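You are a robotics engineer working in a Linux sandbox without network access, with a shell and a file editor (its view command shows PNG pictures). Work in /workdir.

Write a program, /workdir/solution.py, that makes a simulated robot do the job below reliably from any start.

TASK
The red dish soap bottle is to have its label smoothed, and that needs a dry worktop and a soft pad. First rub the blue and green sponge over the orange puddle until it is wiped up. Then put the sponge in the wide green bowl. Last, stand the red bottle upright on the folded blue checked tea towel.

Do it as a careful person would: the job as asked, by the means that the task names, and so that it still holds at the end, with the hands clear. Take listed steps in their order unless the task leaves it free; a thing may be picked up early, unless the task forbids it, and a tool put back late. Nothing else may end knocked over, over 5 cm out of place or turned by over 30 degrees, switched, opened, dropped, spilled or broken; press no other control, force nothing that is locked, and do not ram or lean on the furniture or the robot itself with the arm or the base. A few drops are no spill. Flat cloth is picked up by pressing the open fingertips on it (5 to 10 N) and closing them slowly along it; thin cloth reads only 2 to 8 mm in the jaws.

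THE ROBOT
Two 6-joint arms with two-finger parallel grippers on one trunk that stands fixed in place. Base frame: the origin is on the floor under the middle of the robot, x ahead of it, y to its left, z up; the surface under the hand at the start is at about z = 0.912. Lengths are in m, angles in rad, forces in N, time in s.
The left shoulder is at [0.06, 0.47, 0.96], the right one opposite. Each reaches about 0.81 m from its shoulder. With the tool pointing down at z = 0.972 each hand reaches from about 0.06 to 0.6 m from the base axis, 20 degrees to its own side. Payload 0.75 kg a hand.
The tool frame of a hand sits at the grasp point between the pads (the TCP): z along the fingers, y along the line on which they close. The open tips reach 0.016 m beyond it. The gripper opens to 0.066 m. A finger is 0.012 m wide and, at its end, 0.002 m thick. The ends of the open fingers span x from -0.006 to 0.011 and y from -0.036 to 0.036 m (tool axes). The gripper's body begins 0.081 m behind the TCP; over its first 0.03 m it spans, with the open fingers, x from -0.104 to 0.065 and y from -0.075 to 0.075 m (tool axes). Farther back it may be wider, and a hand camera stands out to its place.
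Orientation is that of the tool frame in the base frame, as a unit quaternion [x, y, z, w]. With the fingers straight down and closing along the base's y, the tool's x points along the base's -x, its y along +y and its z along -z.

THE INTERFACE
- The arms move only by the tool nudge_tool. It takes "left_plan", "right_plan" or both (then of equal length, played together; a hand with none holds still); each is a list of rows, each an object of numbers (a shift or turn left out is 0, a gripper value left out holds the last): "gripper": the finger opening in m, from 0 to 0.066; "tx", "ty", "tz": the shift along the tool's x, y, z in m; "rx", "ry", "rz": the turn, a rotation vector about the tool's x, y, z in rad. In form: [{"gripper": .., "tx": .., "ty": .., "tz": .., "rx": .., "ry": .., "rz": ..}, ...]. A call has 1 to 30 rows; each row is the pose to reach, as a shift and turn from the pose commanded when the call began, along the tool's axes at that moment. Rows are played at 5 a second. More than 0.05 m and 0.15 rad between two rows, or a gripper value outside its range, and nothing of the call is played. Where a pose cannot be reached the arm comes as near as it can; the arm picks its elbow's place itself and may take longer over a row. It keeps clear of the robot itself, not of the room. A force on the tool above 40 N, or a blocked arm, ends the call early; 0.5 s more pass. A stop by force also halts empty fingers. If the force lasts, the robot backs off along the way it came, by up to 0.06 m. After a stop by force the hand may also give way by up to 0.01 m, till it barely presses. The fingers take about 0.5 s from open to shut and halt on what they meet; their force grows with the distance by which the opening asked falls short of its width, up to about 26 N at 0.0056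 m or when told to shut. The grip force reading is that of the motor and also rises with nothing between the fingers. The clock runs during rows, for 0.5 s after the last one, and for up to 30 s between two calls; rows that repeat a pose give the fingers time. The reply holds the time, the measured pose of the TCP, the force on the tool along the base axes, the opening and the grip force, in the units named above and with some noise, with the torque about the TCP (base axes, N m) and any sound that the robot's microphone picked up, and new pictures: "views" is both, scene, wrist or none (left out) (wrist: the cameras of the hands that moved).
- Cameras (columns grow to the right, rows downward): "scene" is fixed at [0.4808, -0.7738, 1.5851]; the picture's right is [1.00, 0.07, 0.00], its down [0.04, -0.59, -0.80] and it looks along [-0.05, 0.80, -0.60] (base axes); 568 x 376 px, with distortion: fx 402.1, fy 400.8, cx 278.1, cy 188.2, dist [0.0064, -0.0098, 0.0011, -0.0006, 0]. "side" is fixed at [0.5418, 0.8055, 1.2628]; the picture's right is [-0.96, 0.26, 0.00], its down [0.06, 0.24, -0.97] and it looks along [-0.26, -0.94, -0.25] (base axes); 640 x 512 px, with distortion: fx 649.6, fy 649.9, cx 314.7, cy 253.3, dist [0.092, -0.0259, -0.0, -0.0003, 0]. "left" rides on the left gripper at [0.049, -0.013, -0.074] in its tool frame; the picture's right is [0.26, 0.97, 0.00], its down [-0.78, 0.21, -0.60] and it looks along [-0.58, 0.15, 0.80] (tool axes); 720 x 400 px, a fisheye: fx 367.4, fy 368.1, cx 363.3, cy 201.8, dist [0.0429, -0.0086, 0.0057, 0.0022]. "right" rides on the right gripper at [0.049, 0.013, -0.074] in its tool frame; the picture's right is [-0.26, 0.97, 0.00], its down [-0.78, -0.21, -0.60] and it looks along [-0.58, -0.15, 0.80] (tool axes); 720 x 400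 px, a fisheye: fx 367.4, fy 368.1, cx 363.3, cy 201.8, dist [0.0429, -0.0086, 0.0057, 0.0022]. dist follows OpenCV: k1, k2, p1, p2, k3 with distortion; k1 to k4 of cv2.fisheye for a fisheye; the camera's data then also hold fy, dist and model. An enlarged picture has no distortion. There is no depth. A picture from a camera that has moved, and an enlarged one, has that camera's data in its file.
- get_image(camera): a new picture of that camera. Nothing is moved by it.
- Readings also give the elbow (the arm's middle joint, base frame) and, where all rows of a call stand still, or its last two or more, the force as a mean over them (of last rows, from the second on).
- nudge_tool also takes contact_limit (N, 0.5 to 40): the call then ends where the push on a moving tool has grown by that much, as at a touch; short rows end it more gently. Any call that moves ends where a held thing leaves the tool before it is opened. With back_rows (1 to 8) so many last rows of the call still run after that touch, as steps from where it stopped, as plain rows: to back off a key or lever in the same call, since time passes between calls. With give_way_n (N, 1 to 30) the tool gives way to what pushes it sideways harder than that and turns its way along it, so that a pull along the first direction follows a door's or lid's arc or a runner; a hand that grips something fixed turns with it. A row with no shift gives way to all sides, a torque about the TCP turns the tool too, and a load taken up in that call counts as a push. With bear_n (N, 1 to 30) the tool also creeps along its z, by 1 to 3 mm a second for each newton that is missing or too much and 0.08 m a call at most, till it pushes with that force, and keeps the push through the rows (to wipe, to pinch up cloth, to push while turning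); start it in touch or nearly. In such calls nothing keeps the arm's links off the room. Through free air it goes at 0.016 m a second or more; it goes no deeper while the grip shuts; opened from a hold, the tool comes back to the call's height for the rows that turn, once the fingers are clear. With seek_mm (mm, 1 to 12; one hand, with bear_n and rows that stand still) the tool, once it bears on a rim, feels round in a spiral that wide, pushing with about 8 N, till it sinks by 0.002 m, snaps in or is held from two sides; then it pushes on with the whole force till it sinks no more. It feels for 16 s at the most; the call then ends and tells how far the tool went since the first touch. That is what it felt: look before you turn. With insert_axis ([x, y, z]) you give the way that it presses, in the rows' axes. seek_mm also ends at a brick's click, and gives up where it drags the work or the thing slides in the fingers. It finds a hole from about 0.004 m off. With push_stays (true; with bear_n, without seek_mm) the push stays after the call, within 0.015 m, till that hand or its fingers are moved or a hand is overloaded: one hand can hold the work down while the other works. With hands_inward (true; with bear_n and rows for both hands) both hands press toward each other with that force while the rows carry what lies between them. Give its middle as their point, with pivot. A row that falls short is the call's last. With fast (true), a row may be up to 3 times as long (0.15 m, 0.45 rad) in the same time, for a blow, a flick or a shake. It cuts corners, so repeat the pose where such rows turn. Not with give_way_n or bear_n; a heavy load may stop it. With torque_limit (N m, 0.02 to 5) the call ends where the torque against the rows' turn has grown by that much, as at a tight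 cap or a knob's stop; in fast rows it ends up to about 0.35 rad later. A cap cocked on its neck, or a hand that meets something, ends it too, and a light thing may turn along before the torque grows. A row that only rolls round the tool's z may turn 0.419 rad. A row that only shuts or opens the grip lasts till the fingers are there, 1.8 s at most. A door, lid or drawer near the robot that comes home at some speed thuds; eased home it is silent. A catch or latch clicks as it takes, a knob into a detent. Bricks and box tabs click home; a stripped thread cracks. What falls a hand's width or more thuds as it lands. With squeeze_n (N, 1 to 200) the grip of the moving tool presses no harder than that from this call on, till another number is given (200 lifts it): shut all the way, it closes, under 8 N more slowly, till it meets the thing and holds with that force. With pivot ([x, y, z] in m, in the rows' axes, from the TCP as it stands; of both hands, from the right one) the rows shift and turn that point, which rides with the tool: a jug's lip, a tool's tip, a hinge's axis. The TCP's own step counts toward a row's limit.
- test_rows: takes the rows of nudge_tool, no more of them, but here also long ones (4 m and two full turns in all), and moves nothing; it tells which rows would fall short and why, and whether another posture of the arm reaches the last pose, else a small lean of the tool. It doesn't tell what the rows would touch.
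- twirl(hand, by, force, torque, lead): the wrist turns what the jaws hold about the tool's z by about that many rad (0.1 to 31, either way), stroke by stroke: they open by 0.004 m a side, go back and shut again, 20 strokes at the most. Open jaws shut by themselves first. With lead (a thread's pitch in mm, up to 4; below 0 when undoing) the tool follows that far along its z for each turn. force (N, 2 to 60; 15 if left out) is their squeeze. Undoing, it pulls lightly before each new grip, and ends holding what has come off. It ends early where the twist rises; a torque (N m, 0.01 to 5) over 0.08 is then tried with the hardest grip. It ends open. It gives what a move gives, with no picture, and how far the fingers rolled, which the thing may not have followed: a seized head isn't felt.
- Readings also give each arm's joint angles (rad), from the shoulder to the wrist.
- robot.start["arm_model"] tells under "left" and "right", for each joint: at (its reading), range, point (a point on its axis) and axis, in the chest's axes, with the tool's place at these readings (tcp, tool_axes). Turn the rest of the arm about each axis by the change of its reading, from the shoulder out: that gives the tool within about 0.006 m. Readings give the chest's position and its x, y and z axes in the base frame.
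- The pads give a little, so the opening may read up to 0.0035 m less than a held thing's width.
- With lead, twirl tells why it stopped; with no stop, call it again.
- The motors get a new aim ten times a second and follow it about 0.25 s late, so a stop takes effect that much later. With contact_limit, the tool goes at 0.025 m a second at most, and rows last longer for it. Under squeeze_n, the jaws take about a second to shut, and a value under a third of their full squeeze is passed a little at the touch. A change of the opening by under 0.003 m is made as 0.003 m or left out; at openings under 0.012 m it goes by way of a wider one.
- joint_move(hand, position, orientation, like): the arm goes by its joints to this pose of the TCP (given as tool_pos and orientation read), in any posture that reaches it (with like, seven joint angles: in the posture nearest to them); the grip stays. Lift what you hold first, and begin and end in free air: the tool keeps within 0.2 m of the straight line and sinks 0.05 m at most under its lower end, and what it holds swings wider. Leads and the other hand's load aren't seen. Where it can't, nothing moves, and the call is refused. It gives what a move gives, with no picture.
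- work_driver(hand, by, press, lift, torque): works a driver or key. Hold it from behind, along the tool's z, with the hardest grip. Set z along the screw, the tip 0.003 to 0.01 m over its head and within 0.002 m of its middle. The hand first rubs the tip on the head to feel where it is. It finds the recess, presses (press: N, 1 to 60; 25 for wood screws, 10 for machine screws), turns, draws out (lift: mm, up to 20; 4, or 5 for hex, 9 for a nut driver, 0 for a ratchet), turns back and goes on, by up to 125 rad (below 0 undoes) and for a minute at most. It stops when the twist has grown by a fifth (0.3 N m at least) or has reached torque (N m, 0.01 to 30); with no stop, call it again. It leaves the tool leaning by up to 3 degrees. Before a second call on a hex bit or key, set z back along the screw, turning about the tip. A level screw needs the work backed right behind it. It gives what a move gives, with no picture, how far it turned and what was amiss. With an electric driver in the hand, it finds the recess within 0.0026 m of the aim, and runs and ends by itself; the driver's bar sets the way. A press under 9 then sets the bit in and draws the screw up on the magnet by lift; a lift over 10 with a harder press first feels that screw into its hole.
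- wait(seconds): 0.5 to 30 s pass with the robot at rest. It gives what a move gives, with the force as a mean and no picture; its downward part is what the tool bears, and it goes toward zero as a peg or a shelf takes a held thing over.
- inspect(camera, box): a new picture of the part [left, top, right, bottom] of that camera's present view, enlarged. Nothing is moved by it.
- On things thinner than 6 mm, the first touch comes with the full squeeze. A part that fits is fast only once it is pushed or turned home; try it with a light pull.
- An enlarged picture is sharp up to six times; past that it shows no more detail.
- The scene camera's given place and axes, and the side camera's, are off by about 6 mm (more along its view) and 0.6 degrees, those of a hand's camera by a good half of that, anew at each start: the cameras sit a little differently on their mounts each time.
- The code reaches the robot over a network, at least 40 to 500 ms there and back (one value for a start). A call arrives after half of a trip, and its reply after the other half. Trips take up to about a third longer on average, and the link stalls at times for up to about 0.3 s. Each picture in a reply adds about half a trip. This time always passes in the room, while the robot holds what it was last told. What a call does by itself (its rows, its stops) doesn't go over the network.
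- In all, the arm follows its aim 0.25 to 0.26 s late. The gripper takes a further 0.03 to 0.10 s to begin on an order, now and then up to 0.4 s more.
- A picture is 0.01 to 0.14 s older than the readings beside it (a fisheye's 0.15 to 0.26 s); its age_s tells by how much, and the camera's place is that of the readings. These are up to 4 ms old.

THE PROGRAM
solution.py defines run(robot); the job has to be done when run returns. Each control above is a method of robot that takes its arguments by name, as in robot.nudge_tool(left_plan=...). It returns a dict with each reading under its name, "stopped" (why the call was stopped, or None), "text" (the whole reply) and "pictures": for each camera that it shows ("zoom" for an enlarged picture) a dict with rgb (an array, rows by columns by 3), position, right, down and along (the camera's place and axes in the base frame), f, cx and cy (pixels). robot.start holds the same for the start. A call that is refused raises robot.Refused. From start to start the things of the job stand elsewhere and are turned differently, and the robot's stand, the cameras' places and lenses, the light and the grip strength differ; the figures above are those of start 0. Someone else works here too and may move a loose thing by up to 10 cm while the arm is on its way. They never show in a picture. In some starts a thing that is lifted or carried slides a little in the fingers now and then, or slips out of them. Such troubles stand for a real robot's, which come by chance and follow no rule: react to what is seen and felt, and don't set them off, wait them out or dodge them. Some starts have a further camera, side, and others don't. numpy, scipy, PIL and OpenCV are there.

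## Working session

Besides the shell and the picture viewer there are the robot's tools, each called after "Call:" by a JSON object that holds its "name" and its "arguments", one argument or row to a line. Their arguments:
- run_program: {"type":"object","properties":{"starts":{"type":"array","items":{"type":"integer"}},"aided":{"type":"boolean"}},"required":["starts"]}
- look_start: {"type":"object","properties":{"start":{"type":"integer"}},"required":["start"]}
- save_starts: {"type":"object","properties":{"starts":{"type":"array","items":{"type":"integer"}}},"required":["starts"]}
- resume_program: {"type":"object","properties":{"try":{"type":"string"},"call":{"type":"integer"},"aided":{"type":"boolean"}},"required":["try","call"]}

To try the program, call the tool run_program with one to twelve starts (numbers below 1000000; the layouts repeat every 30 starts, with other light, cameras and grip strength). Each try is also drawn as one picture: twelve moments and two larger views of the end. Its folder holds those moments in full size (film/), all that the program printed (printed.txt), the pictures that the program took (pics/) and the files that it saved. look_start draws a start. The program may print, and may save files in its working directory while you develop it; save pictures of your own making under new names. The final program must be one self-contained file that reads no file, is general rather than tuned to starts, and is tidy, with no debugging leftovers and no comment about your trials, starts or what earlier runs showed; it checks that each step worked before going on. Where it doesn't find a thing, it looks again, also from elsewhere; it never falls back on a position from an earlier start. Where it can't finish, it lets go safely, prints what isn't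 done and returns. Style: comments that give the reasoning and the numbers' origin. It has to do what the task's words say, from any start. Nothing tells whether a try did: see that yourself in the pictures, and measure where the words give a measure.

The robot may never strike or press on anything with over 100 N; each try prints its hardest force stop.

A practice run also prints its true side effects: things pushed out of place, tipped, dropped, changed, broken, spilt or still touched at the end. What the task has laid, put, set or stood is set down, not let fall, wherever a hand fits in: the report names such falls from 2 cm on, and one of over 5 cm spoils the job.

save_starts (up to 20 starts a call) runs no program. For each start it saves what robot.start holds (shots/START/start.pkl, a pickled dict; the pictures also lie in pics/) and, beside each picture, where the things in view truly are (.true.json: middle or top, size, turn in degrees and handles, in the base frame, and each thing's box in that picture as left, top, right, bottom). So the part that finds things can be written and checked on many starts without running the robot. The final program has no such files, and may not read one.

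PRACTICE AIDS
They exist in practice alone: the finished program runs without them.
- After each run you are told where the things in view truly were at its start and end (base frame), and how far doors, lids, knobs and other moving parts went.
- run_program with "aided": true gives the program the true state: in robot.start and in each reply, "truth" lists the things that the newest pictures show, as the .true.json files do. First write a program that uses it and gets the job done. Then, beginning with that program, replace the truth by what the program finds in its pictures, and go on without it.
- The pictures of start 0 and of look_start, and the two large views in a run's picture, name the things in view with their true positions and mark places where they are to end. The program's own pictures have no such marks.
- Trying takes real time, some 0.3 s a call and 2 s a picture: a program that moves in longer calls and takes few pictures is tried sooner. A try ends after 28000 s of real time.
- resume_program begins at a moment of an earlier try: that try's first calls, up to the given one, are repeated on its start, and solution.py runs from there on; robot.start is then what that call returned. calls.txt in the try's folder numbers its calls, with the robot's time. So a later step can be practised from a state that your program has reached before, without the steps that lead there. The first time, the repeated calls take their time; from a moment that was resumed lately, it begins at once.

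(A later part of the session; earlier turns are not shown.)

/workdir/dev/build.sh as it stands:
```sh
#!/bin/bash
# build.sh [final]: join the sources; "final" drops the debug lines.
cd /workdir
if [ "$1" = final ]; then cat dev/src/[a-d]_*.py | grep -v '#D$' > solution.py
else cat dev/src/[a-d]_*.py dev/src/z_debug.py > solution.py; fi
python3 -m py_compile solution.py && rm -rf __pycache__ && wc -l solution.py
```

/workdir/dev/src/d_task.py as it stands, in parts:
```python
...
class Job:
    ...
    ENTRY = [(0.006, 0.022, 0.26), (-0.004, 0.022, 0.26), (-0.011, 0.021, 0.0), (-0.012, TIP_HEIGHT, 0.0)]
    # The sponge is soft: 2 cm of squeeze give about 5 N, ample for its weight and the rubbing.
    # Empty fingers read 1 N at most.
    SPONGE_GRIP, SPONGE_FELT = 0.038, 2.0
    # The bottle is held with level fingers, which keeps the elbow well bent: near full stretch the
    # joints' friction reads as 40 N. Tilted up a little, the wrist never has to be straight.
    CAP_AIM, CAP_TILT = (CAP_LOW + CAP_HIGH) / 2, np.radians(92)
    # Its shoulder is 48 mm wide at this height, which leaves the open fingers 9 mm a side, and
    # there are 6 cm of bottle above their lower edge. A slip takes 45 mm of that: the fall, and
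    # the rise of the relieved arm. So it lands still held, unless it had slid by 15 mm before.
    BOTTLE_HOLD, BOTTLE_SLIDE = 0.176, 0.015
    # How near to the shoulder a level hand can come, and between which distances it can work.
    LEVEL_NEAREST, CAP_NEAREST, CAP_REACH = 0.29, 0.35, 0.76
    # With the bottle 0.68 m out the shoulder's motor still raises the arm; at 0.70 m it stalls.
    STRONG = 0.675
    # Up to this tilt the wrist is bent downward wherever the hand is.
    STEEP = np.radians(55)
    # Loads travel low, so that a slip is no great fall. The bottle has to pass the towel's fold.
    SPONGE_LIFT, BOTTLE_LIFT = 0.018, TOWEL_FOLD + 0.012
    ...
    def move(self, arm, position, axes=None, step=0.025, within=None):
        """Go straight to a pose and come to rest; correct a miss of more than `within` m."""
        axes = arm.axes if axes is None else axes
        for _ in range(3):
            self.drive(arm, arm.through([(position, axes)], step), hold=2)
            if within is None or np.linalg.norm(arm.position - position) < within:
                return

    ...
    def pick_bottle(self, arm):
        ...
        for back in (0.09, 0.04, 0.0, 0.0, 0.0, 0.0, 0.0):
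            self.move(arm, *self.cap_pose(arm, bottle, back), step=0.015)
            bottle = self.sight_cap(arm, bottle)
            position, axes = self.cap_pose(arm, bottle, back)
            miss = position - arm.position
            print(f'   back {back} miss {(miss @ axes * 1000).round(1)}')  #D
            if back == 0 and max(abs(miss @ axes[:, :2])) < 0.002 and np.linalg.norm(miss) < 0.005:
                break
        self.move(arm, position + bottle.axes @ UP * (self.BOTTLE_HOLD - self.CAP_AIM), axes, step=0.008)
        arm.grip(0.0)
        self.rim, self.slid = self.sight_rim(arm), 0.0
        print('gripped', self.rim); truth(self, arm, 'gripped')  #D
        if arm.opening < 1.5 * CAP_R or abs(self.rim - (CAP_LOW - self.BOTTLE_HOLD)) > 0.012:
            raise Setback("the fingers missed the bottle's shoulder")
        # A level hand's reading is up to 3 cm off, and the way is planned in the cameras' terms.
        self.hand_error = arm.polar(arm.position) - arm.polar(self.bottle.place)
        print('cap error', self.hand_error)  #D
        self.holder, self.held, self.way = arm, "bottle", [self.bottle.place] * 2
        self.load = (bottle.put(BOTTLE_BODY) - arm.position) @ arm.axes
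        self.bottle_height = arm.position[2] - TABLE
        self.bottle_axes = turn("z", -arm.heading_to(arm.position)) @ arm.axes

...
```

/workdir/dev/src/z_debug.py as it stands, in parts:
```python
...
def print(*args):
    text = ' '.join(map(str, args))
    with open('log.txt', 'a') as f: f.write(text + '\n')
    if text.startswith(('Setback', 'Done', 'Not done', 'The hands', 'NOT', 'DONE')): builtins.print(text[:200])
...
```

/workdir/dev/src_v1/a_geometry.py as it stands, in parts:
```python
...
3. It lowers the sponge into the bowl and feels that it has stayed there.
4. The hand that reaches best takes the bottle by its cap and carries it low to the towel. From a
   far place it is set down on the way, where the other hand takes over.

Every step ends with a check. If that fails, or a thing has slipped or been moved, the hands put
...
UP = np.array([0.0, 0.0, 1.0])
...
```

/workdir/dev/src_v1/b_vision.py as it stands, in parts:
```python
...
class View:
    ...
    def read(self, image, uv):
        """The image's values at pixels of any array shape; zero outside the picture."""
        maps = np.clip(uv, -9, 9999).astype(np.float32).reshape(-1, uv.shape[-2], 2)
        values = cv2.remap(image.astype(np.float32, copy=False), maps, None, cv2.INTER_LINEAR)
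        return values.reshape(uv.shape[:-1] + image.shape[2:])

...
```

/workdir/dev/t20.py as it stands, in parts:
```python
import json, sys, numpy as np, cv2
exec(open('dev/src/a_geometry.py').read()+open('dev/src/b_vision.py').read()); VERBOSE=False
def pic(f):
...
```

```bash
cd /workdir && ls runs/047_start636/pics | wc -l; ls runs/047_start636/pics | sed -n 1,12p; grep -n "red" dev/src/b_vision.py | head -30; cat dev/mont.py
```

```text
332
000_left.json
000_left.png
000_right.json
000_right.png
000_scene.json
000_scene.png
000_side.json
000_side.png
004_scene.json
004_scene.png
005_scene.json
005_scene.png
24:        red, green, blue = np.moveaxis(smooth / cast.astype(np.float32), 2, 0)
25:        self.light = (red + green + blue) / 3
27:        self.greenness = green - np.maximum(red, blue)
28:        self.coolness = np.maximum(green, blue) - red
29:        self.redness = red - np.maximum(green, blue)
31:        self.warmth = (red - blue) / (self.light + 10)
33:        # and bowl 0.4 green, bottle 0.6 red, puddle 0.24 red and 0.5 against blue, worktop 0.
34:        red_ratio = self.redness / (red + 10)
36:        self.blue = (blue - red > 0.17 * (blue + 10)) & (blue > green)
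37:        self.red = (red_ratio > 0.4) & (green - blue < 0.15 * red)
38:        self.orange = (red_ratio > 0.07) & (green - blue > 0.09 * (red + 10)) & (red - blue > 0.22 * (red + 10))
103:    """A picture redrawn from above, for things of a known height over the worktop."""
318:    """For each place, how much of a standing bottle is red, less the red beside and above it."""
329:    def red_at(offsets):
331:        red = view.read(view.red, view.project(points.reshape(-1, 3)).reshape(len(places), -1, 2))
332:        return (red * shown).sum(axis=1) / np.maximum(shown.sum(axis=1), 3)
334:    inside = np.mean([red_at(k * half) for k in (-0.75, 0, 0.75)], axis=0)
335:    beside = np.mean([red_at(k * (half + 0.008)) for k in (-1, 1)], axis=0)
336:    return inside - beside - 0.3 * view.read(view.red, view.project(places + (CAP_HIGH + 0.005) * UP)[:, None])[:, 0]
339:def matt_redness(view, place):
340:    """The redness without the gleams on a bottle at that place, which are up to 6 mm wide."""
342:    return cv2.morphologyEx(view.redness, cv2.MORPH_CLOSE, cv2.getStructuringElement(cv2.MORPH_ELLIPSE, (size, size)))
345:def bottle_parts(view, redness, bottle):
347:    return [Part(belly, redness, 15, [shoulder]), Part(shoulder, redness, 15, [belly, neck, cap]),
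348:            Part(neck, redness, 15, [shoulder, cap]), Part(cap, view.smooth, 15, [nozzle]),
356:    places = places[view.read(view.red, shoulders).ravel() > 0.5]
366:        redness = matt_redness(view, place)
367:        x, share = fit_outline(view, lambda x: bottle_parts(view, redness, Thing(x[:3], x[3]))[:4],
380:    redness = matt_redness(view, bottle.place)
381:    found = posed(*fit_outline(view, lambda x: bottle_parts(view, redness, posed(x))[1:],
import sys,cv2,numpy as np,glob
def mont(files,cols=3,w=560,out='/workdir/dev/b.png'):
    ims=[]
    for f in files:
        im=cv2.imread(f); h=int(w*400/720); k=min(w/im.shape[1],h/im.shape[0]); im=cv2.resize(im,None,fx=k,fy=k,interpolation=cv2.INTER_AREA)
        c=np.zeros((h,w,3),np.uint8); c[:im.shape[0],:im.shape[1]]=im[:h,:w]
        cv2.putText(c,'/'.join(f.split('/')[1:])[-34:],(3,h-6),0,0.45,(0,255,255),1); ims.append(c)
    while len(ims)%cols: ims.append(np.zeros_like(ims[0]))
    cv2.imwrite(out,np.vstack([np.hstack(ims[i:i+cols]) for i in range(0,len(ims),cols)]))
if __name__=='__main__':
    mont([f for a in sys.argv[3:] for f in sorted(glob.glob(a))],int(sys.argv[1]),int(sys.argv[2]))
```

```bash
cd /workdir && python3 - <<'E'
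import glob,re
for s in ('636','544','602','512346'):
    calls=open(f'runs/047_start{s}/calls.txt').read().split('\n')
    fs=sorted(glob.glob(f'runs/047_start{s}/pics/*_left.png')+glob.glob(f'runs/047_start{s}/pics/*_right.png'))
    print(s,len(fs),[f.split('/')[-1][:-4] for f in fs][:70])
E
```

```text
636 77 ['000_left', '000_right', '010_right', '017_left', '021_left', '023_left', '026_left', '028_left', '030_left', '034_left', '038_left', '041_left', '058_left', '062_left', '064_left', '067_left', '070_left', '074_left', '077_left', '080_left', '083_left', '100_right', '104_right', '106_right', '108_right', '112_right', '117_right', '132_left', '137_left', '141_left', '143_left', '145_left', '148_left', '152_left', '167_right', '170_right', '173_right', '175_right', '178_right', '183_right', '186_right', '200_right', '203_right', '205_right', '208_right', '211_right', '215_right', '218_right', '221_right', '224_right', '227_right', '230_right', '233_right', '236_right', '239_right', '242_right', '245_right', '248_right', '263_left', '266_left', '268_left', '270_left', '274_left', '278_left', '292_left', '295_left', '297_left', '299_left', '301_left', '303_left']
544 49 ['000_left', '000_right', '010_right', '017_right', '021_right', '023_right', '026_right', '028_right', '030_right', '032_right', '036_right', '050_right', '054_right', '056_right', '059_right', '062_right', '066_right', '069_right', '072_right', '075_right', '078_right', '081_right', '084_right', '087_right', '090_right', '093_right', '096_right', '099_right', '116_left', '120_left', '122_left', '124_left', '127_left', '129_left', '131_left', '133_left', '137_left', '141_left', '160_left', '163_left', '166_left', '168_left', '170_left', '173_left', '177_left', '180_left', '183_left', '186_left', '189_left']
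602 45 ['000_left', '000_right', '010_right', '017_left', '022_left', '026_left', '028_left', '031_left', '033_left', '035_left', '038_left', '041_left', '054_left', '059_left', '063_left', '065_left', '068_left', '071_left', '075_left', '078_left', '081_left', '084_left', '087_left', '090_left', '093_left', '096_left', '099_left', '103_left', '121_left', '126_left', '130_left', '132_left', '134_left', '136_left', '139_left', '141_left', '144_left', '148_left', '151_left', '154_left', '157_left', '160_left', '164_right', '177_left', '178_right']
512346 77 ['000_left', '000_right', '010_right', '017_left', '021_left', '023_left', '026_left', '028_left', '030_left', '034_left', '038_left', '041_left', '044_left', '047_left', '050_left', '068_right', '072_right', '074_right', '077_right', '080_right', '084_right', '088_right', '103_right', '107_right', '109_right', '111_right', '115_right', '120_right', '135_right', '138_right', '141_right', '143_right', '147_right', '152_right', '166_right', '169_right', '172_right', '174_right', '177_right', '181_right', '184_right', '200_left', '203_left', '205_left', '208_left', '211_left', '215_left', '218_left', '221_left', '224_left', '227_left', '242_right', '245_right', '247_right', '249_right', '253_right', '257_right', '260_right', '263_right', '266_right', '281_left', '284_left', '286_left', '288_left', '291_left', '295_left', '298_left', '301_left', '304_left', '307_left']
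```

```bash
cd /workdir && python3 dev/mont.py 3 520 runs/047_start636/pics/{112,117,178,186}_right.png runs/047_start636/pics/{148,278}_left.png runs/047_start544/pics/141_left.png runs/047_start602/pics/103_left.png runs/047_start512346/pics/088_right.png
```

```text
(no output)
```

View /workdir/dev/b.png

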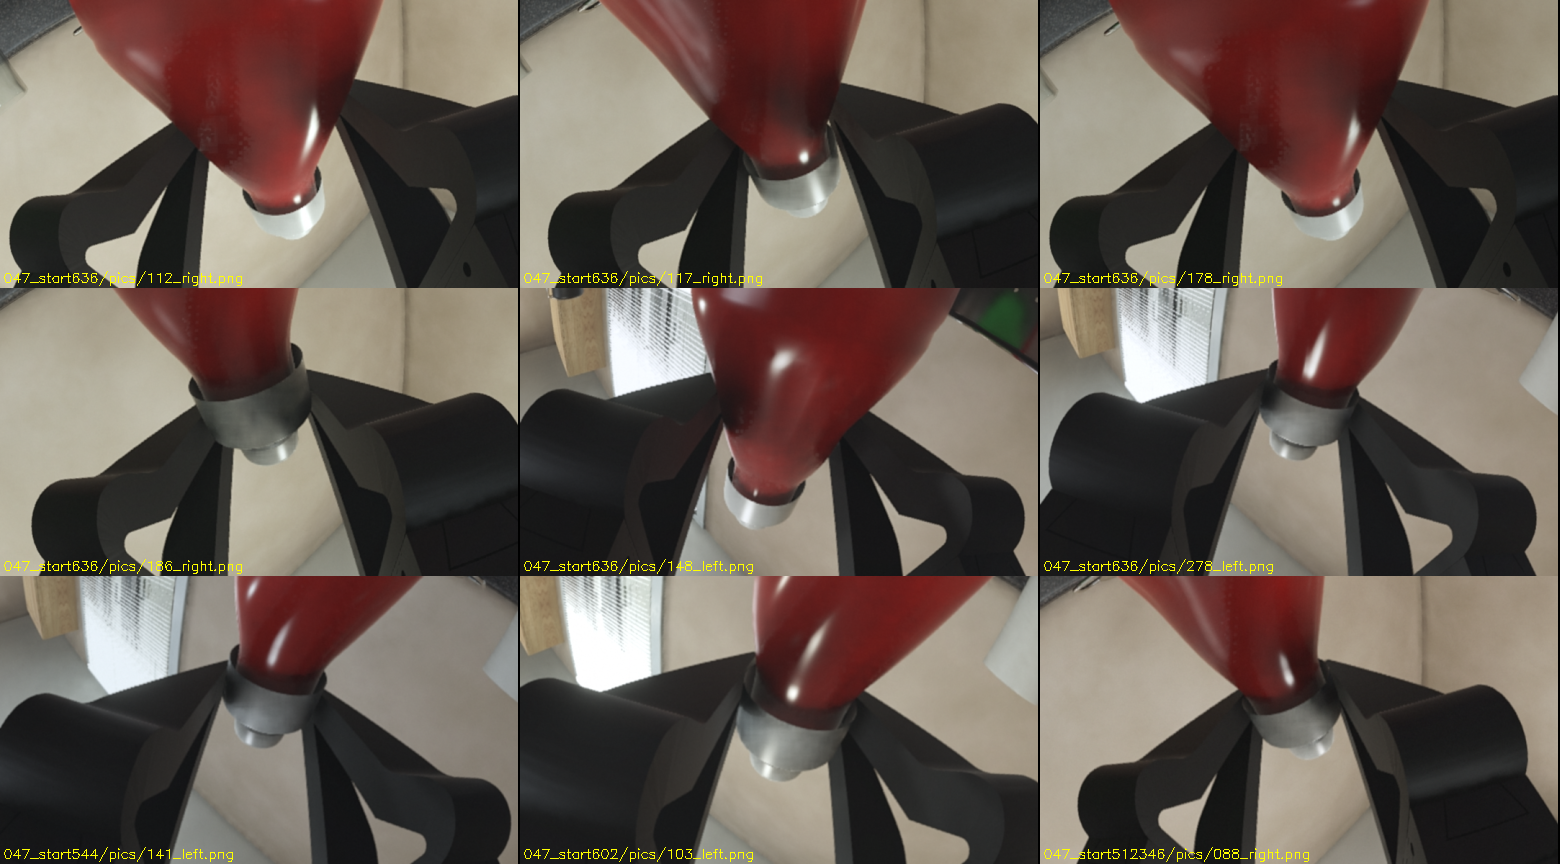

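```bash
cd /workdir && python3 - <<'E'
import re
p='dev/src/d_task.py'; s=open(p).read()
def rep(a,b):
    global s
    assert s.count(a)==1,(s.count(a),a)
    s=s.replace(a,b)
rep('''        self.move(arm, position + bottle.axes @ UP * (self.BOTTLE_HOLD - self.CAP_AIM), axes, step=0.008)
''','''        shoulder = position - (self.CAP_AIM - self.BOTTLE_HOLD) * bottle.axes[:, 2]
        self.move(arm, shoulder, axes, step=0.008, within=0.0045)
''')
rep('''    # there are 6 cm of bottle above their lower edge. A slip takes 45 mm of that: the fall, and
    # the rise of the relieved arm. So it lands still held, unless it had slid by 15 mm before.
''','''    # there are 6 cm of bottle above their lower edge. Should it slip, it drops by its lift and the
    # relieved arm rises, 45 mm in all: it lands still held, unless it had slid by 15 mm before.
''')
rep('''        # A level hand's reading is up to 3 cm off''','''        # A level hand's reading is up to 3 cm off''')
open(p,'w').write(s)
p='dev/src/a_geometry.py'; s=open(p).read()
rep('''4. The hand that reaches best takes the bottle by its cap and carries it low to the towel. From a
   far place it is set down on the way, where the other hand takes over.
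''','''4. The hand that reaches best takes the bottle by its shoulder and carries it low to the towel,
   watching whether it slides. From a far place it is set down on the way, and the hands take turns.
''')
open(p,'w').write(s)
E
cat dev/src/b_vision.py
```

```text
# ---------------------------------------------------------------------------------------------
# Pictures
# ---------------------------------------------------------------------------------------------
class View:
    """A picture, its camera, its colour maps, and the bodies that stand in its way."""

    def __init__(self, picture, pose=None):
        self.rgb = picture["rgb"]
        self.height, self.width = self.rgb.shape[:2]
        self.focal = np.array([picture["f"], picture.get("fy", picture["f"])], float)
        self.middle = np.array([picture["cx"], picture["cy"]], float)
        self.fisheye = picture.get("model") == "fisheye"
        self.dist = np.array(picture.get("dist", np.zeros(5)), float)
        self.position, self.axes = pose or self.given_pose(picture)
        self.screens = []
        self.smooth = smooth = cv2.GaussianBlur(self.rgb.astype(np.float32), (0, 0), 0.8)
        # Worktop and robot are grey and fill most of the darker half: they give the colour cast.
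        sample = smooth[::6, ::6].reshape(-1, 3) + 1
        grey = sample.mean(axis=1)
        dull = (np.ptp(sample, axis=1) < 0.35 * grey) & (grey < np.percentile(grey, 70))
        cast = np.median(sample[dull] / grey[dull, None], axis=0) if dull.sum() > 100 else np.ones(3)
        red, green, blue = np.moveaxis(smooth / cast.astype(np.float32), 2, 0)
        self.light = (red + green + blue) / 3
        # Signed maps for finding edges, in grey levels.
        self.greenness = green - np.maximum(red, blue)
        self.coolness = np.maximum(green, blue) - red
        self.redness = red - np.maximum(green, blue)
        # Over the bare worktop's, the puddle's warmth is 0.5, that of a film left of it 0.1 to 0.3.
        self.warmth = (red - blue) / (self.light + 10)
        # Masks by ratios, which don't depend on the light's strength. Typical ratios: pad 0.18
        # and bowl 0.4 green, bottle 0.6 red, puddle 0.24 red and 0.5 against blue, worktop 0.
        red_ratio = self.redness / (red + 10)
        self.green = self.greenness > 0.075 * (green + 10)
        self.blue = (blue - red > 0.17 * (blue + 10)) & (blue > green)
        self.red = (red_ratio > 0.4) & (green - blue < 0.15 * red)
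        self.orange = (red_ratio > 0.07) & (green - blue > 0.09 * (red + 10)) & (red - blue > 0.22 * (red + 10))

    @staticmethod
    def given_pose(picture):
        axes = np.array([picture["right"], picture["down"], picture["along"]], float).T
        return np.array(picture["position"], float), Rotation.from_matrix(axes).as_matrix()

    def flat(self, points):
        """Points in the distortion-free image plane, where straight edges stay straight."""
        local = (np.atleast_2d(points) - self.position) @ self.axes
        return local[:, :2] / np.maximum(local[:, 2:], 0.003)

    def pixels(self, xy):
        k = self.dist
        r2 = (xy ** 2).sum(axis=-1, keepdims=True)
        if self.fisheye:
            r = np.sqrt(r2) + 1e-9
            t = np.arctan(r)
            xy = xy / r * t * (1 + k[0] * t ** 2 + k[1] * t ** 4 + k[2] * t ** 6 + k[3] * t ** 8)
        else:
            # The polynomial folds back far outside the picture, so it is held at its rim's value.
            r2 = np.minimum(r2, 1.5)
            x, y = xy[..., :1], xy[..., 1:]
            skew = np.concatenate([2 * k[2] * x * y + k[3] * (r2 + 2 * x * x),
                                   2 * k[3] * x * y + k[2] * (r2 + 2 * y * y)], axis=-1)
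            xy = xy * (1 + k[0] * r2 + k[1] * r2 ** 2 + k[4] * r2 ** 3) + skew * (r2 < 1.5)
        return xy * self.focal + self.middle

    def project(self, points):
        return self.pixels(self.flat(points))

    def read(self, image, uv):
        """The image's values at pixels of any array shape; zero outside the picture."""
        maps = np.clip(uv, -9, 9999).astype(np.float32).reshape(-1, uv.shape[-2], 2)
        values = cv2.remap(image.astype(np.float32, copy=False), maps, None, cv2.INTER_LINEAR)
        return values.reshape(uv.shape[:-1] + image.shape[2:])

    def framed(self, uv):
        return (uv > 2).all(axis=1) & (uv < [self.width - 3, self.height - 3]).all(axis=1)

    def open_at(self, xy, distance, margin=0.0):
        """Which image-plane points, at that distance, lie in the picture and behind no screen."""
        free = self.framed(self.pixels(xy))
        for body in self.screens:
            if ((body - self.position) @ self.axes[:, 2]).max() < 0.01:
                continue
            nearest = np.linalg.norm(body - self.position, axis=1).min()
            outline = hull_of(self.flat(body))
            near = free & (distance > nearest)
            near &= (xy > outline.min(axis=0) - margin).all(axis=1) & (xy < outline.max(axis=0) + margin).all(axis=1)
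            if len(outline) > 2 and near.any():
                free[near] = beyond_hull(outline, xy[near]) > margin
        return free

    def sees(self, points):
        points = np.atleast_2d(points)
        return self.open_at(self.flat(points), np.linalg.norm(points - self.position, axis=1))

    def covers(self, body, points, margin=0.0):
        """Which points appear within the outline of a convex body, grown by `margin` m."""
        reach = np.linalg.norm(body.mean(axis=0) - self.position)
        return beyond_hull(hull_of(self.flat(body)), self.flat(points)) < margin / reach


class Plan:
    """A picture redrawn from above, for things of a known height over the worktop."""

    CELL = 0.004
    # All of the worktop that either hand can reach.
    X, Y = np.arange(0.15, 0.88, CELL), np.arange(-0.62, 0.66, CELL)

    def __init__(self, view, height):
        x, y = np.meshgrid(self.X, self.Y, indexing="ij")
        self.view, self.shape = view, x.shape
        self.points = np.c_[x.ravel(), y.ravel(), np.full(x.size, TABLE + height)]
        self.uv = view.project(self.points).reshape(self.shape + (2,))
        self.seen = view.sees(self.points).reshape(self.shape)

    def draw(self, mask):
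        return self.view.read(mask, self.uv)

    def within(self, body, margin):
        return self.view.covers(body, self.points, margin).reshape(self.shape)

    def best_match(self, inside, outside, depth_of, size, rim, yaws):
        """Slide a shape over the plan: `inside` votes within it, `outside` in a rim round it.

        Returns the score (1 at best), the place and the yaw.
        """
        n = int((size / 2 + rim) / self.CELL) + 1
        x, y = np.mgrid[-n:n + 1, -n:n + 1] * self.CELL
        inside, outside = inside.astype(np.float32), outside.astype(np.float32)
        best = (-np.inf, None, 0.0)
        for yaw in yaws:
            depth = depth_of(x * np.cos(yaw) + y * np.sin(yaw), y * np.cos(yaw) - x * np.sin(yaw))
            body, band = (depth > 0).astype(np.float32), ((depth <= 0) & (depth > -rim)).astype(np.float32)
            score = cv2.filter2D(inside, -1, body / body.sum(), borderType=cv2.BORDER_CONSTANT)
            score += cv2.filter2D(outside, -1, band / band.sum(), borderType=cv2.BORDER_CONSTANT)
            if score.max() > best[0]:
                best = (float(score.max()), self.points[score.argmax()], yaw)
        return best


def rectangle_depth(length, width):
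    return lambda x, y: np.minimum(length / 2 - abs(x), width / 2 - abs(y))


class Part(NamedTuple):
    """A convex body whose outline shows in a picture, except where it runs within `covers`."""
    body: np.ndarray
    # A map that drops by at least `contrast` at the outline, or a colour picture that changes so.
    feature: np.ndarray
    contrast: float
    covers: list = []


def edge_points(view, part, reach, count=64):
    """Search across a part's expected outline, `reach` pixels either way, for its edge.

    Returns the edge points in the image plane, and how many places were open to view.
    """
    body, feature, contrast, covers = part
    outline = hull_of(view.flat(body))
    sides = np.roll(outline, -1, axis=0) - outline
    ends = np.cumsum(np.linalg.norm(sides, axis=1))
    along = (np.arange(count) + 0.5) * ends[-1] / count
    side = np.searchsorted(ends, along)
    tangent = unit(sides[side])
    xy = outline[side] + sides[side] - tangent * (ends[side] - along)[:, None]
    # A pixel of a fisheye covers more of the image plane the farther out it lies.
    normal = np.c_[tangent[:, 1], -tangent[:, 0]]
    pixel = 1e-4 / np.linalg.norm(view.pixels(xy + 1e-4 * normal) - view.pixels(xy), axis=1)[:, None]
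    steps = np.arange(-reach - 2, reach + 2.1, 0.5)
    lines = xy[:, None] + steps[:, None] * (normal * pixel)[:, None]
    profile = sum(view.read(feature, view.pixels(lines + k * (tangent * pixel)[:, None])) for k in (-1, 0, 1)) / 3
    drop = profile[:, :-8] + profile[:, 2:-6] - profile[:, 6:-2] - profile[:, 8:]
    if feature.ndim == 3:
        drop = np.linalg.norm(drop, axis=2)
    at = (drop * (1 - 0.4 * (steps[4:-4] / reach) ** 2)).argmax(axis=1)
    rows = np.arange(count)
    found = lines[rows, at + 4]
    distance, margin = np.linalg.norm(body.mean(axis=0) - view.position), 4 / view.focal[0]
    is_open = view.open_at(xy, distance, margin)
    for other in covers:
        is_open &= beyond_hull(hull_of(view.flat(other)), xy) > 0
    good = is_open & view.open_at(found, distance, margin) & (drop[rows, at] / 2 > contrast)
    return found[good], int(is_open.sum())


def fit_outline(view, parts, guess, spread, reaches):
    """Fit a model's outlines to the picture's edges.

    parts(x) lists the model's parts for the parameters x, and `spread` is how far each parameter
    may be from `guess`. Returns x and the share of the open outline that lies on an edge.
    """
    guess, spread = np.asarray(guess, float), np.asarray(spread, float)
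    x, share = guess, 0.0
    for reach in reaches:
        edges = [edge_points(view, part, reach) for part in parts(x)]
        if sum(len(found) for found, _ in edges) < 10:
            return x, 0.0

        def misses(scaled):
            return view.focal[0] * np.concatenate([beyond_hull(hull_of(view.flat(part.body)), found)
                                                   for part, (found, _) in zip(parts(guess + scaled * spread), edges)])

        def residuals(scaled):
            # A logarithmic loss, so that edges of other things hardly count.
            soft = max(1.0, reach / 5)
            miss = misses(scaled) / soft
            return np.r_[np.sign(miss) * np.sqrt(np.log1p(miss ** 2)) * 0.7, scaled]

        scaled = least_squares(residuals, (x - guess) / spread, method="lm", max_nfev=120, xtol=1e-3, ftol=1e-3).x
        x = guess + scaled * spread
        share = float((abs(misses(scaled)) < 2.5).sum() / max(20, sum(n for _, n in edges)))
    return x, share


# ---------------------------------------------------------------------------------------------
# The things
# ---------------------------------------------------------------------------------------------
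class Thing:
    """Where something stands: the middle of its underside, its axes, and how well that fitted."""

    # How far off the place may be, as seen from afar by a camera that isn't matched to the hand.
    error = 0.05

    def __init__(self, place, yaw=0.0, fit=1.0, lean=(0.0, 0.0)):
        self.place, self.yaw, self.fit, self.lean = np.array(place, float), float(yaw), fit, np.array(lean)
        self.axes = from_vector([lean[0], lean[1], 0.0]) @ turn("z", yaw)

    def put(self, points):
        return self.place + points @ self.axes.T


class Puddle(Thing):
    """A puddle has no set shape, so the worktop points that it covers are kept."""

    def __init__(self, points, fit=1.0):
        super().__init__(points.mean(axis=0), fit=fit)
        self.points = points


def slab(low, high):
    return np.vstack([rounded_rectangle(SPONGE_L, SPONGE_W, SPONGE_CORNER, z) for z in (low, high)])


def ovals(rows):
    return np.vstack([oval(*row) for row in rows])


SPONGE_BODY, PAD_BODY = slab(0.0, SPONGE_H), slab(SPONGE_H - SPONGE_PAD, SPONGE_H)
BOWL_BODY = ovals([(BOWL_H, BOWL_R, BOWL_R, 2.0, 48), (0.0, BOWL_FOOT_R, BOWL_FOOT_R)])
# Belly, shoulder, neck, cap and nozzle overlap, as each has to be convex.
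BOTTLE_PIECES = [ovals(BOTTLE[:3]), ovals(BOTTLE[1:5]),
                 ovals([(CAP_LOW - 0.015, NECK_R, NECK_R), (CAP_LOW + 0.005, NECK_R, NECK_R)]),
                 ovals([(CAP_LOW, CAP_R, CAP_R), (CAP_HIGH, CAP_R, CAP_R)]),
                 ovals([(CAP_LOW + 0.005, NOZZLE_R, NOZZLE_R), (BOTTLE_H - 0.004, NOZZLE_R, NOZZLE_R),
                        (BOTTLE_H, NOZZLE_R - 0.002, NOZZLE_R - 0.002)])]
BOTTLE_BODY = np.vstack(BOTTLE_PIECES)


def find_bowl(view):
    plan = Plan(view, BOWL_H)
    green = plan.draw(view.green)
    score, place, _ = plan.best_match(green - 0.5 * (1 - green) * plan.seen, -green,
                                      lambda x, y: BOWL_R - np.hypot(x, y), 2 * BOWL_R, 0.02, [0.0])
    if score < 0.3:
        return None
    x, share = fit_outline(view, lambda x: [Part(Thing(at_height(x, 0)).put(BOWL_BODY), view.greenness, 12)],
                           place[:2], [0.02, 0.02], [6, 3])
    return Thing(at_height(x, 0), fit=share) if share > 0.3 else Thing(at_height(place, 0), fit=share)


def sponge_parts(view, sponge):
    return [Part(sponge.put(PAD_BODY), view.greenness, 4), Part(sponge.put(SPONGE_BODY), view.coolness, 6)]


def find_sponge(view, bowl, height=0.0):
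    """The sponge, `height` over the worktop: a pad-sized green patch that isn't part of the bowl."""
    plan = Plan(view, height + SPONGE_H - SPONGE_PAD / 2)
    counts = ~plan.within(bowl.put(BOWL_BODY), 0.004) if bowl else np.ones(plan.shape, bool)
    green = plan.draw(view.green) * counts
    score, place, yaw = plan.best_match(green - 0.5 * (1 - green) * (plan.seen & counts), -green,
                                        rectangle_depth(SPONGE_L, SPONGE_W), np.hypot(SPONGE_L, SPONGE_W),
                                        0.012, np.radians(np.arange(0, 180, 10)))
    if score < 0.35:
        return None
    x, share = fit_outline(view, lambda x: sponge_parts(view, Thing(at_height(x, height), x[2])),
                           [place[0], place[1], yaw], [0.01, 0.01, 0.3], [6, 4, 3])
    return Thing(at_height(x, height), x[2], share)


def refine_sponge(view, sponge, shift=0.008, lean=0.06, reaches=(24, 14, 8, 4, 3)):
    """The sponge's whole pose from a hand's camera, in the terms of that arm's readings.

    The hand leans by up to 6 degrees from its reading, so the sponge seems to lean the other way.
    """
    x, share = fit_outline(view, lambda x: sponge_parts(view, Thing(x[:3], x[3], lean=x[4:])),
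                           [*sponge.place, sponge.yaw, *sponge.lean], [shift] * 3 + [0.15, lean, lean], reaches)
    return Thing(x[:3], x[3], share, x[4:])


def find_towel(view):
    """The checked towel: a rectangle of its size in which blue and white alternate."""
    # Seen at a slant, its raised edges cover worktop behind it: look at two heights.
    cloth, bare = True, False
    for height in (0.7 * TOWEL_FOLD, 0.0):
        plan = Plan(view, height)
        blue = (plan.draw(view.blue) > 0.5).astype(np.uint8)
        check = cv2.morphologyEx(blue, cv2.MORPH_CLOSE, np.ones((7, 7), np.uint8)) > 0
        # Over one repeat of the check (3.6 cm) its white pales the blue; plain blue things stay deep.
        check &= cv2.blur(plan.draw(view.coolness), (9, 9)) < 0.65 * cv2.blur(plan.draw(view.light), (9, 9))
        cloth, bare = cloth & check, bare | (~check & plan.seen)
    score, place, yaw = plan.best_match(1.0 * cloth - bare, -1.0 * cloth, rectangle_depth(TOWEL_L, TOWEL_W),
                                        np.hypot(TOWEL_L, TOWEL_W), 0.03, np.radians(np.arange(0, 180, 4)))
    return Thing(place, yaw, score) if score > 0.2 else None


def bottle_score(view, places, yaw):
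    """For each place, how much of a standing bottle is red, less the red beside and above it."""
    # The label, between the first two heights, is white.
    heights = np.array([0.015, 0.105, 0.12, 0.135, 0.15, 0.162, 0.174, 0.186])
    across = unit(np.cross(places - view.position, UP))
    facing = (across @ level(yaw))[:, None]
    wide, thick = (np.interp(heights, BOTTLE[:, 0], BOTTLE[:, k]) for k in (1, 2))
    half = np.sqrt((wide * facing) ** 2 + thick ** 2 * (1 - facing ** 2))
    axis = places[:, None] + heights[:, None] * UP
    # A hand's camera has only the bottle's top in its picture.
    shown = view.framed(view.project(axis.reshape(-1, 3))).reshape(len(places), -1)

    def red_at(offsets):
        points = axis + offsets[..., None] * across[:, None]
        red = view.read(view.red, view.project(points.reshape(-1, 3)).reshape(len(places), -1, 2))
        return (red * shown).sum(axis=1) / np.maximum(shown.sum(axis=1), 3)

    inside = np.mean([red_at(k * half) for k in (-0.75, 0, 0.75)], axis=0)
    beside = np.mean([red_at(k * (half + 0.008)) for k in (-1, 1)], axis=0)
    return inside - beside - 0.3 * view.read(view.red, view.project(places + (CAP_HIGH + 0.005) * UP)[:, None])[:, 0]


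def matt_redness(view, place):
    """The redness without the gleams on a bottle at that place, which are up to 6 mm wide."""
    size = int(0.003 * view.focal[0] / np.linalg.norm(place + CAP_LOW * UP - view.position)) * 2 + 3
    return cv2.morphologyEx(view.redness, cv2.MORPH_CLOSE, cv2.getStructuringElement(cv2.MORPH_ELLIPSE, (size, size)))


def bottle_parts(view, redness, bottle):
    belly, shoulder, neck, cap, nozzle = (bottle.put(piece) for piece in BOTTLE_PIECES)
    return [Part(belly, redness, 15, [shoulder]), Part(shoulder, redness, 15, [belly, neck, cap]),
            Part(neck, redness, 15, [shoulder, cap]), Part(cap, view.smooth, 15, [nozzle]),
            Part(nozzle, view.smooth, 15, [cap])]


def find_bottle(view, heights=(0.0,)):
    """The bottle, if it stands upright with its foot at about one of these heights."""
    places = box(Plan.X[::2], Plan.Y[::2], TABLE + np.array(heights))
    shoulders = view.project(places + 0.17 * UP).reshape(len(Plan.X[::2]), -1, 2)
    places = places[view.read(view.red, shoulders).ravel() > 0.5]
    places = places[np.linalg.norm(places + CAP_LOW * UP - view.position, axis=1) > 0.06][:30000]
    if not len(places):
        return None
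    best, reach = None, 14 if view.fisheye else 6
    for yaw in np.radians([0, 45, 90, 135]):
        scores = bottle_score(view, places, yaw)
        if scores.max() < 0.45:
            continue
        place = places[scores.argmax()]
        redness = matt_redness(view, place)
        x, share = fit_outline(view, lambda x: bottle_parts(view, redness, Thing(x[:3], x[3]))[:4],
                               [*place, yaw], [0.02, 0.02, np.ptp(heights) / 3 + 1e-4, 0.6], [reach, reach * 2 // 3, 3])
        share *= bottle_score(view, x[None, :3], x[3])[0]
        if best is None or share > best.fit:
            best = Thing(x[:3], x[3], share)
    return best if best and best.fit > 0.25 else None


def refine_bottle(view, bottle):
    """The bottle's whole pose from a hand's camera; it is fitted by the cap, which is to be held."""
    def posed(x, fit=1.0):
        return Thing(x[:3] - Thing(np.zeros(3), x[3], lean=x[4:]).put(CAP_LOW * UP), x[3], fit, x[4:])

    redness = matt_redness(view, bottle.place)
    found = posed(*fit_outline(view, lambda x: bottle_parts(view, redness, posed(x))[1:],
                               [*bottle.put(CAP_LOW * UP), bottle.yaw, *bottle.lean],
                               [0.008] * 3 + [0.4, 0.03, 0.03], (20, 12, 7, 4, 3)))
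    across = unit(np.cross(found.place - view.position, UP)) @ found.axes

    def red_at(offsets, heights):
        points = found.put(box(offsets, heights, [0.0]) @ [across, UP, UP])
        return view.read(view.red, view.project(points)[None]).mean()

    # Other edges may fit too. So the neck has to be red, though half of it may gleam, and the
    # ground round the cap must not be.
    neck = red_at(np.linspace(-0.009, 0.009, 5), CAP_LOW - np.linspace(0.007, 0.022, 4))
    beside = red_at([-CAP_R - 0.006, CAP_R + 0.006], np.linspace(CAP_LOW, BOTTLE_H, 4))
    found.fit *= min(1.0, 2 * neck) * max(0.0, 1 - 3 * beside)
    print('red', neck, beside) if found.fit > 0.3 else 0  #D
    return found


def find_puddle(view):
    """The most vividly orange patch of a puddle's size."""
    plan = Plan(view, 0.0)
    # Red and green blur to orange along the bottle's edge; an opening takes such seams away.
    orange = cv2.morphologyEx(((plan.draw(view.orange) > 0.5) & plan.seen).astype(np.uint8),
                              cv2.MORPH_OPEN, np.ones((3, 3), np.uint8))
    vivid = plan.draw(view.redness / (view.light + 10))
    count, labels = cv2.connectedComponents(orange)
    # The puddle's vividness is 0.3 to 0.5, that of wood up to 0.2, of a dried stain 0.12. Where
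    # the bottle mirrors the bowl it looks orange too, but that is over 0.65.
    best, most = None, 0.22
    for label in range(1, count):
        patch = labels == label
        if 0.0008 < patch.sum() * Plan.CELL ** 2 < 0.008 and most < np.percentile(vivid[patch], 70) < 0.62:
            best, most = patch, np.percentile(vivid[patch], 70)
    if best is None:
        return None
    # The fit is the share of its border that is in view: where that is hidden, it may go on.
    border = (cv2.dilate(best.astype(np.uint8), np.ones((5, 5), np.uint8)) > 0) & ~best
    return Puddle(plan.points[best.ravel()], float(plan.seen[border].mean()))


def puddle_offset(view, puddle):
    """From where a camera sees the puddle to where it is known to be, or None if it is hidden.

    The known shape is slid over the picture, so that a part of the puddle is enough.
    """
    plan = Plan(view, 0.0)
    orange = (plan.draw(view.orange) > 0.5) & plan.seen
    near = np.linalg.norm(plan.points - puddle.place, axis=1).reshape(plan.shape) < 0.1
    cells = KDTree(puddle.points[:, :2] - puddle.place[:2])
    score, place, _ = plan.best_match(near * (orange - 0.5 * (plan.seen & ~orange)), -1.0 * orange,
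                                      lambda x, y: 0.75 * Plan.CELL - cells.query(np.stack([x, y], axis=-1))[0],
                                      2 * np.linalg.norm(cells.data, axis=1).max() + 0.01, 0.01, [0.0])
    print('puddle offset', score, puddle.place - place)  #D
    return puddle.place - place if score > 0.25 else None
```

```bash
cd /workdir && dev/build.sh final && awk 'length>120{print FILENAME": "FNR": "length}' solution.py; python3 -m pyflakes solution.py 2>&1 | head; grep -n "#D\|tell(\|truth\|trace(" solution.py; cp solution.py dev/final_v2.py; rm -rf dev/src_v2; cp -r dev/src dev/src_v2; python3 -c "
for s in [40026,41050,42003,43027,44028,45004,46025,47000,48001,49002,50003,51014]: print(s%30,end=' ')"
```

```text
1528 solution.py
python3.13: No module named pyflakes
6 10 3 7 18 4 5 20 1 12 23 14 
```

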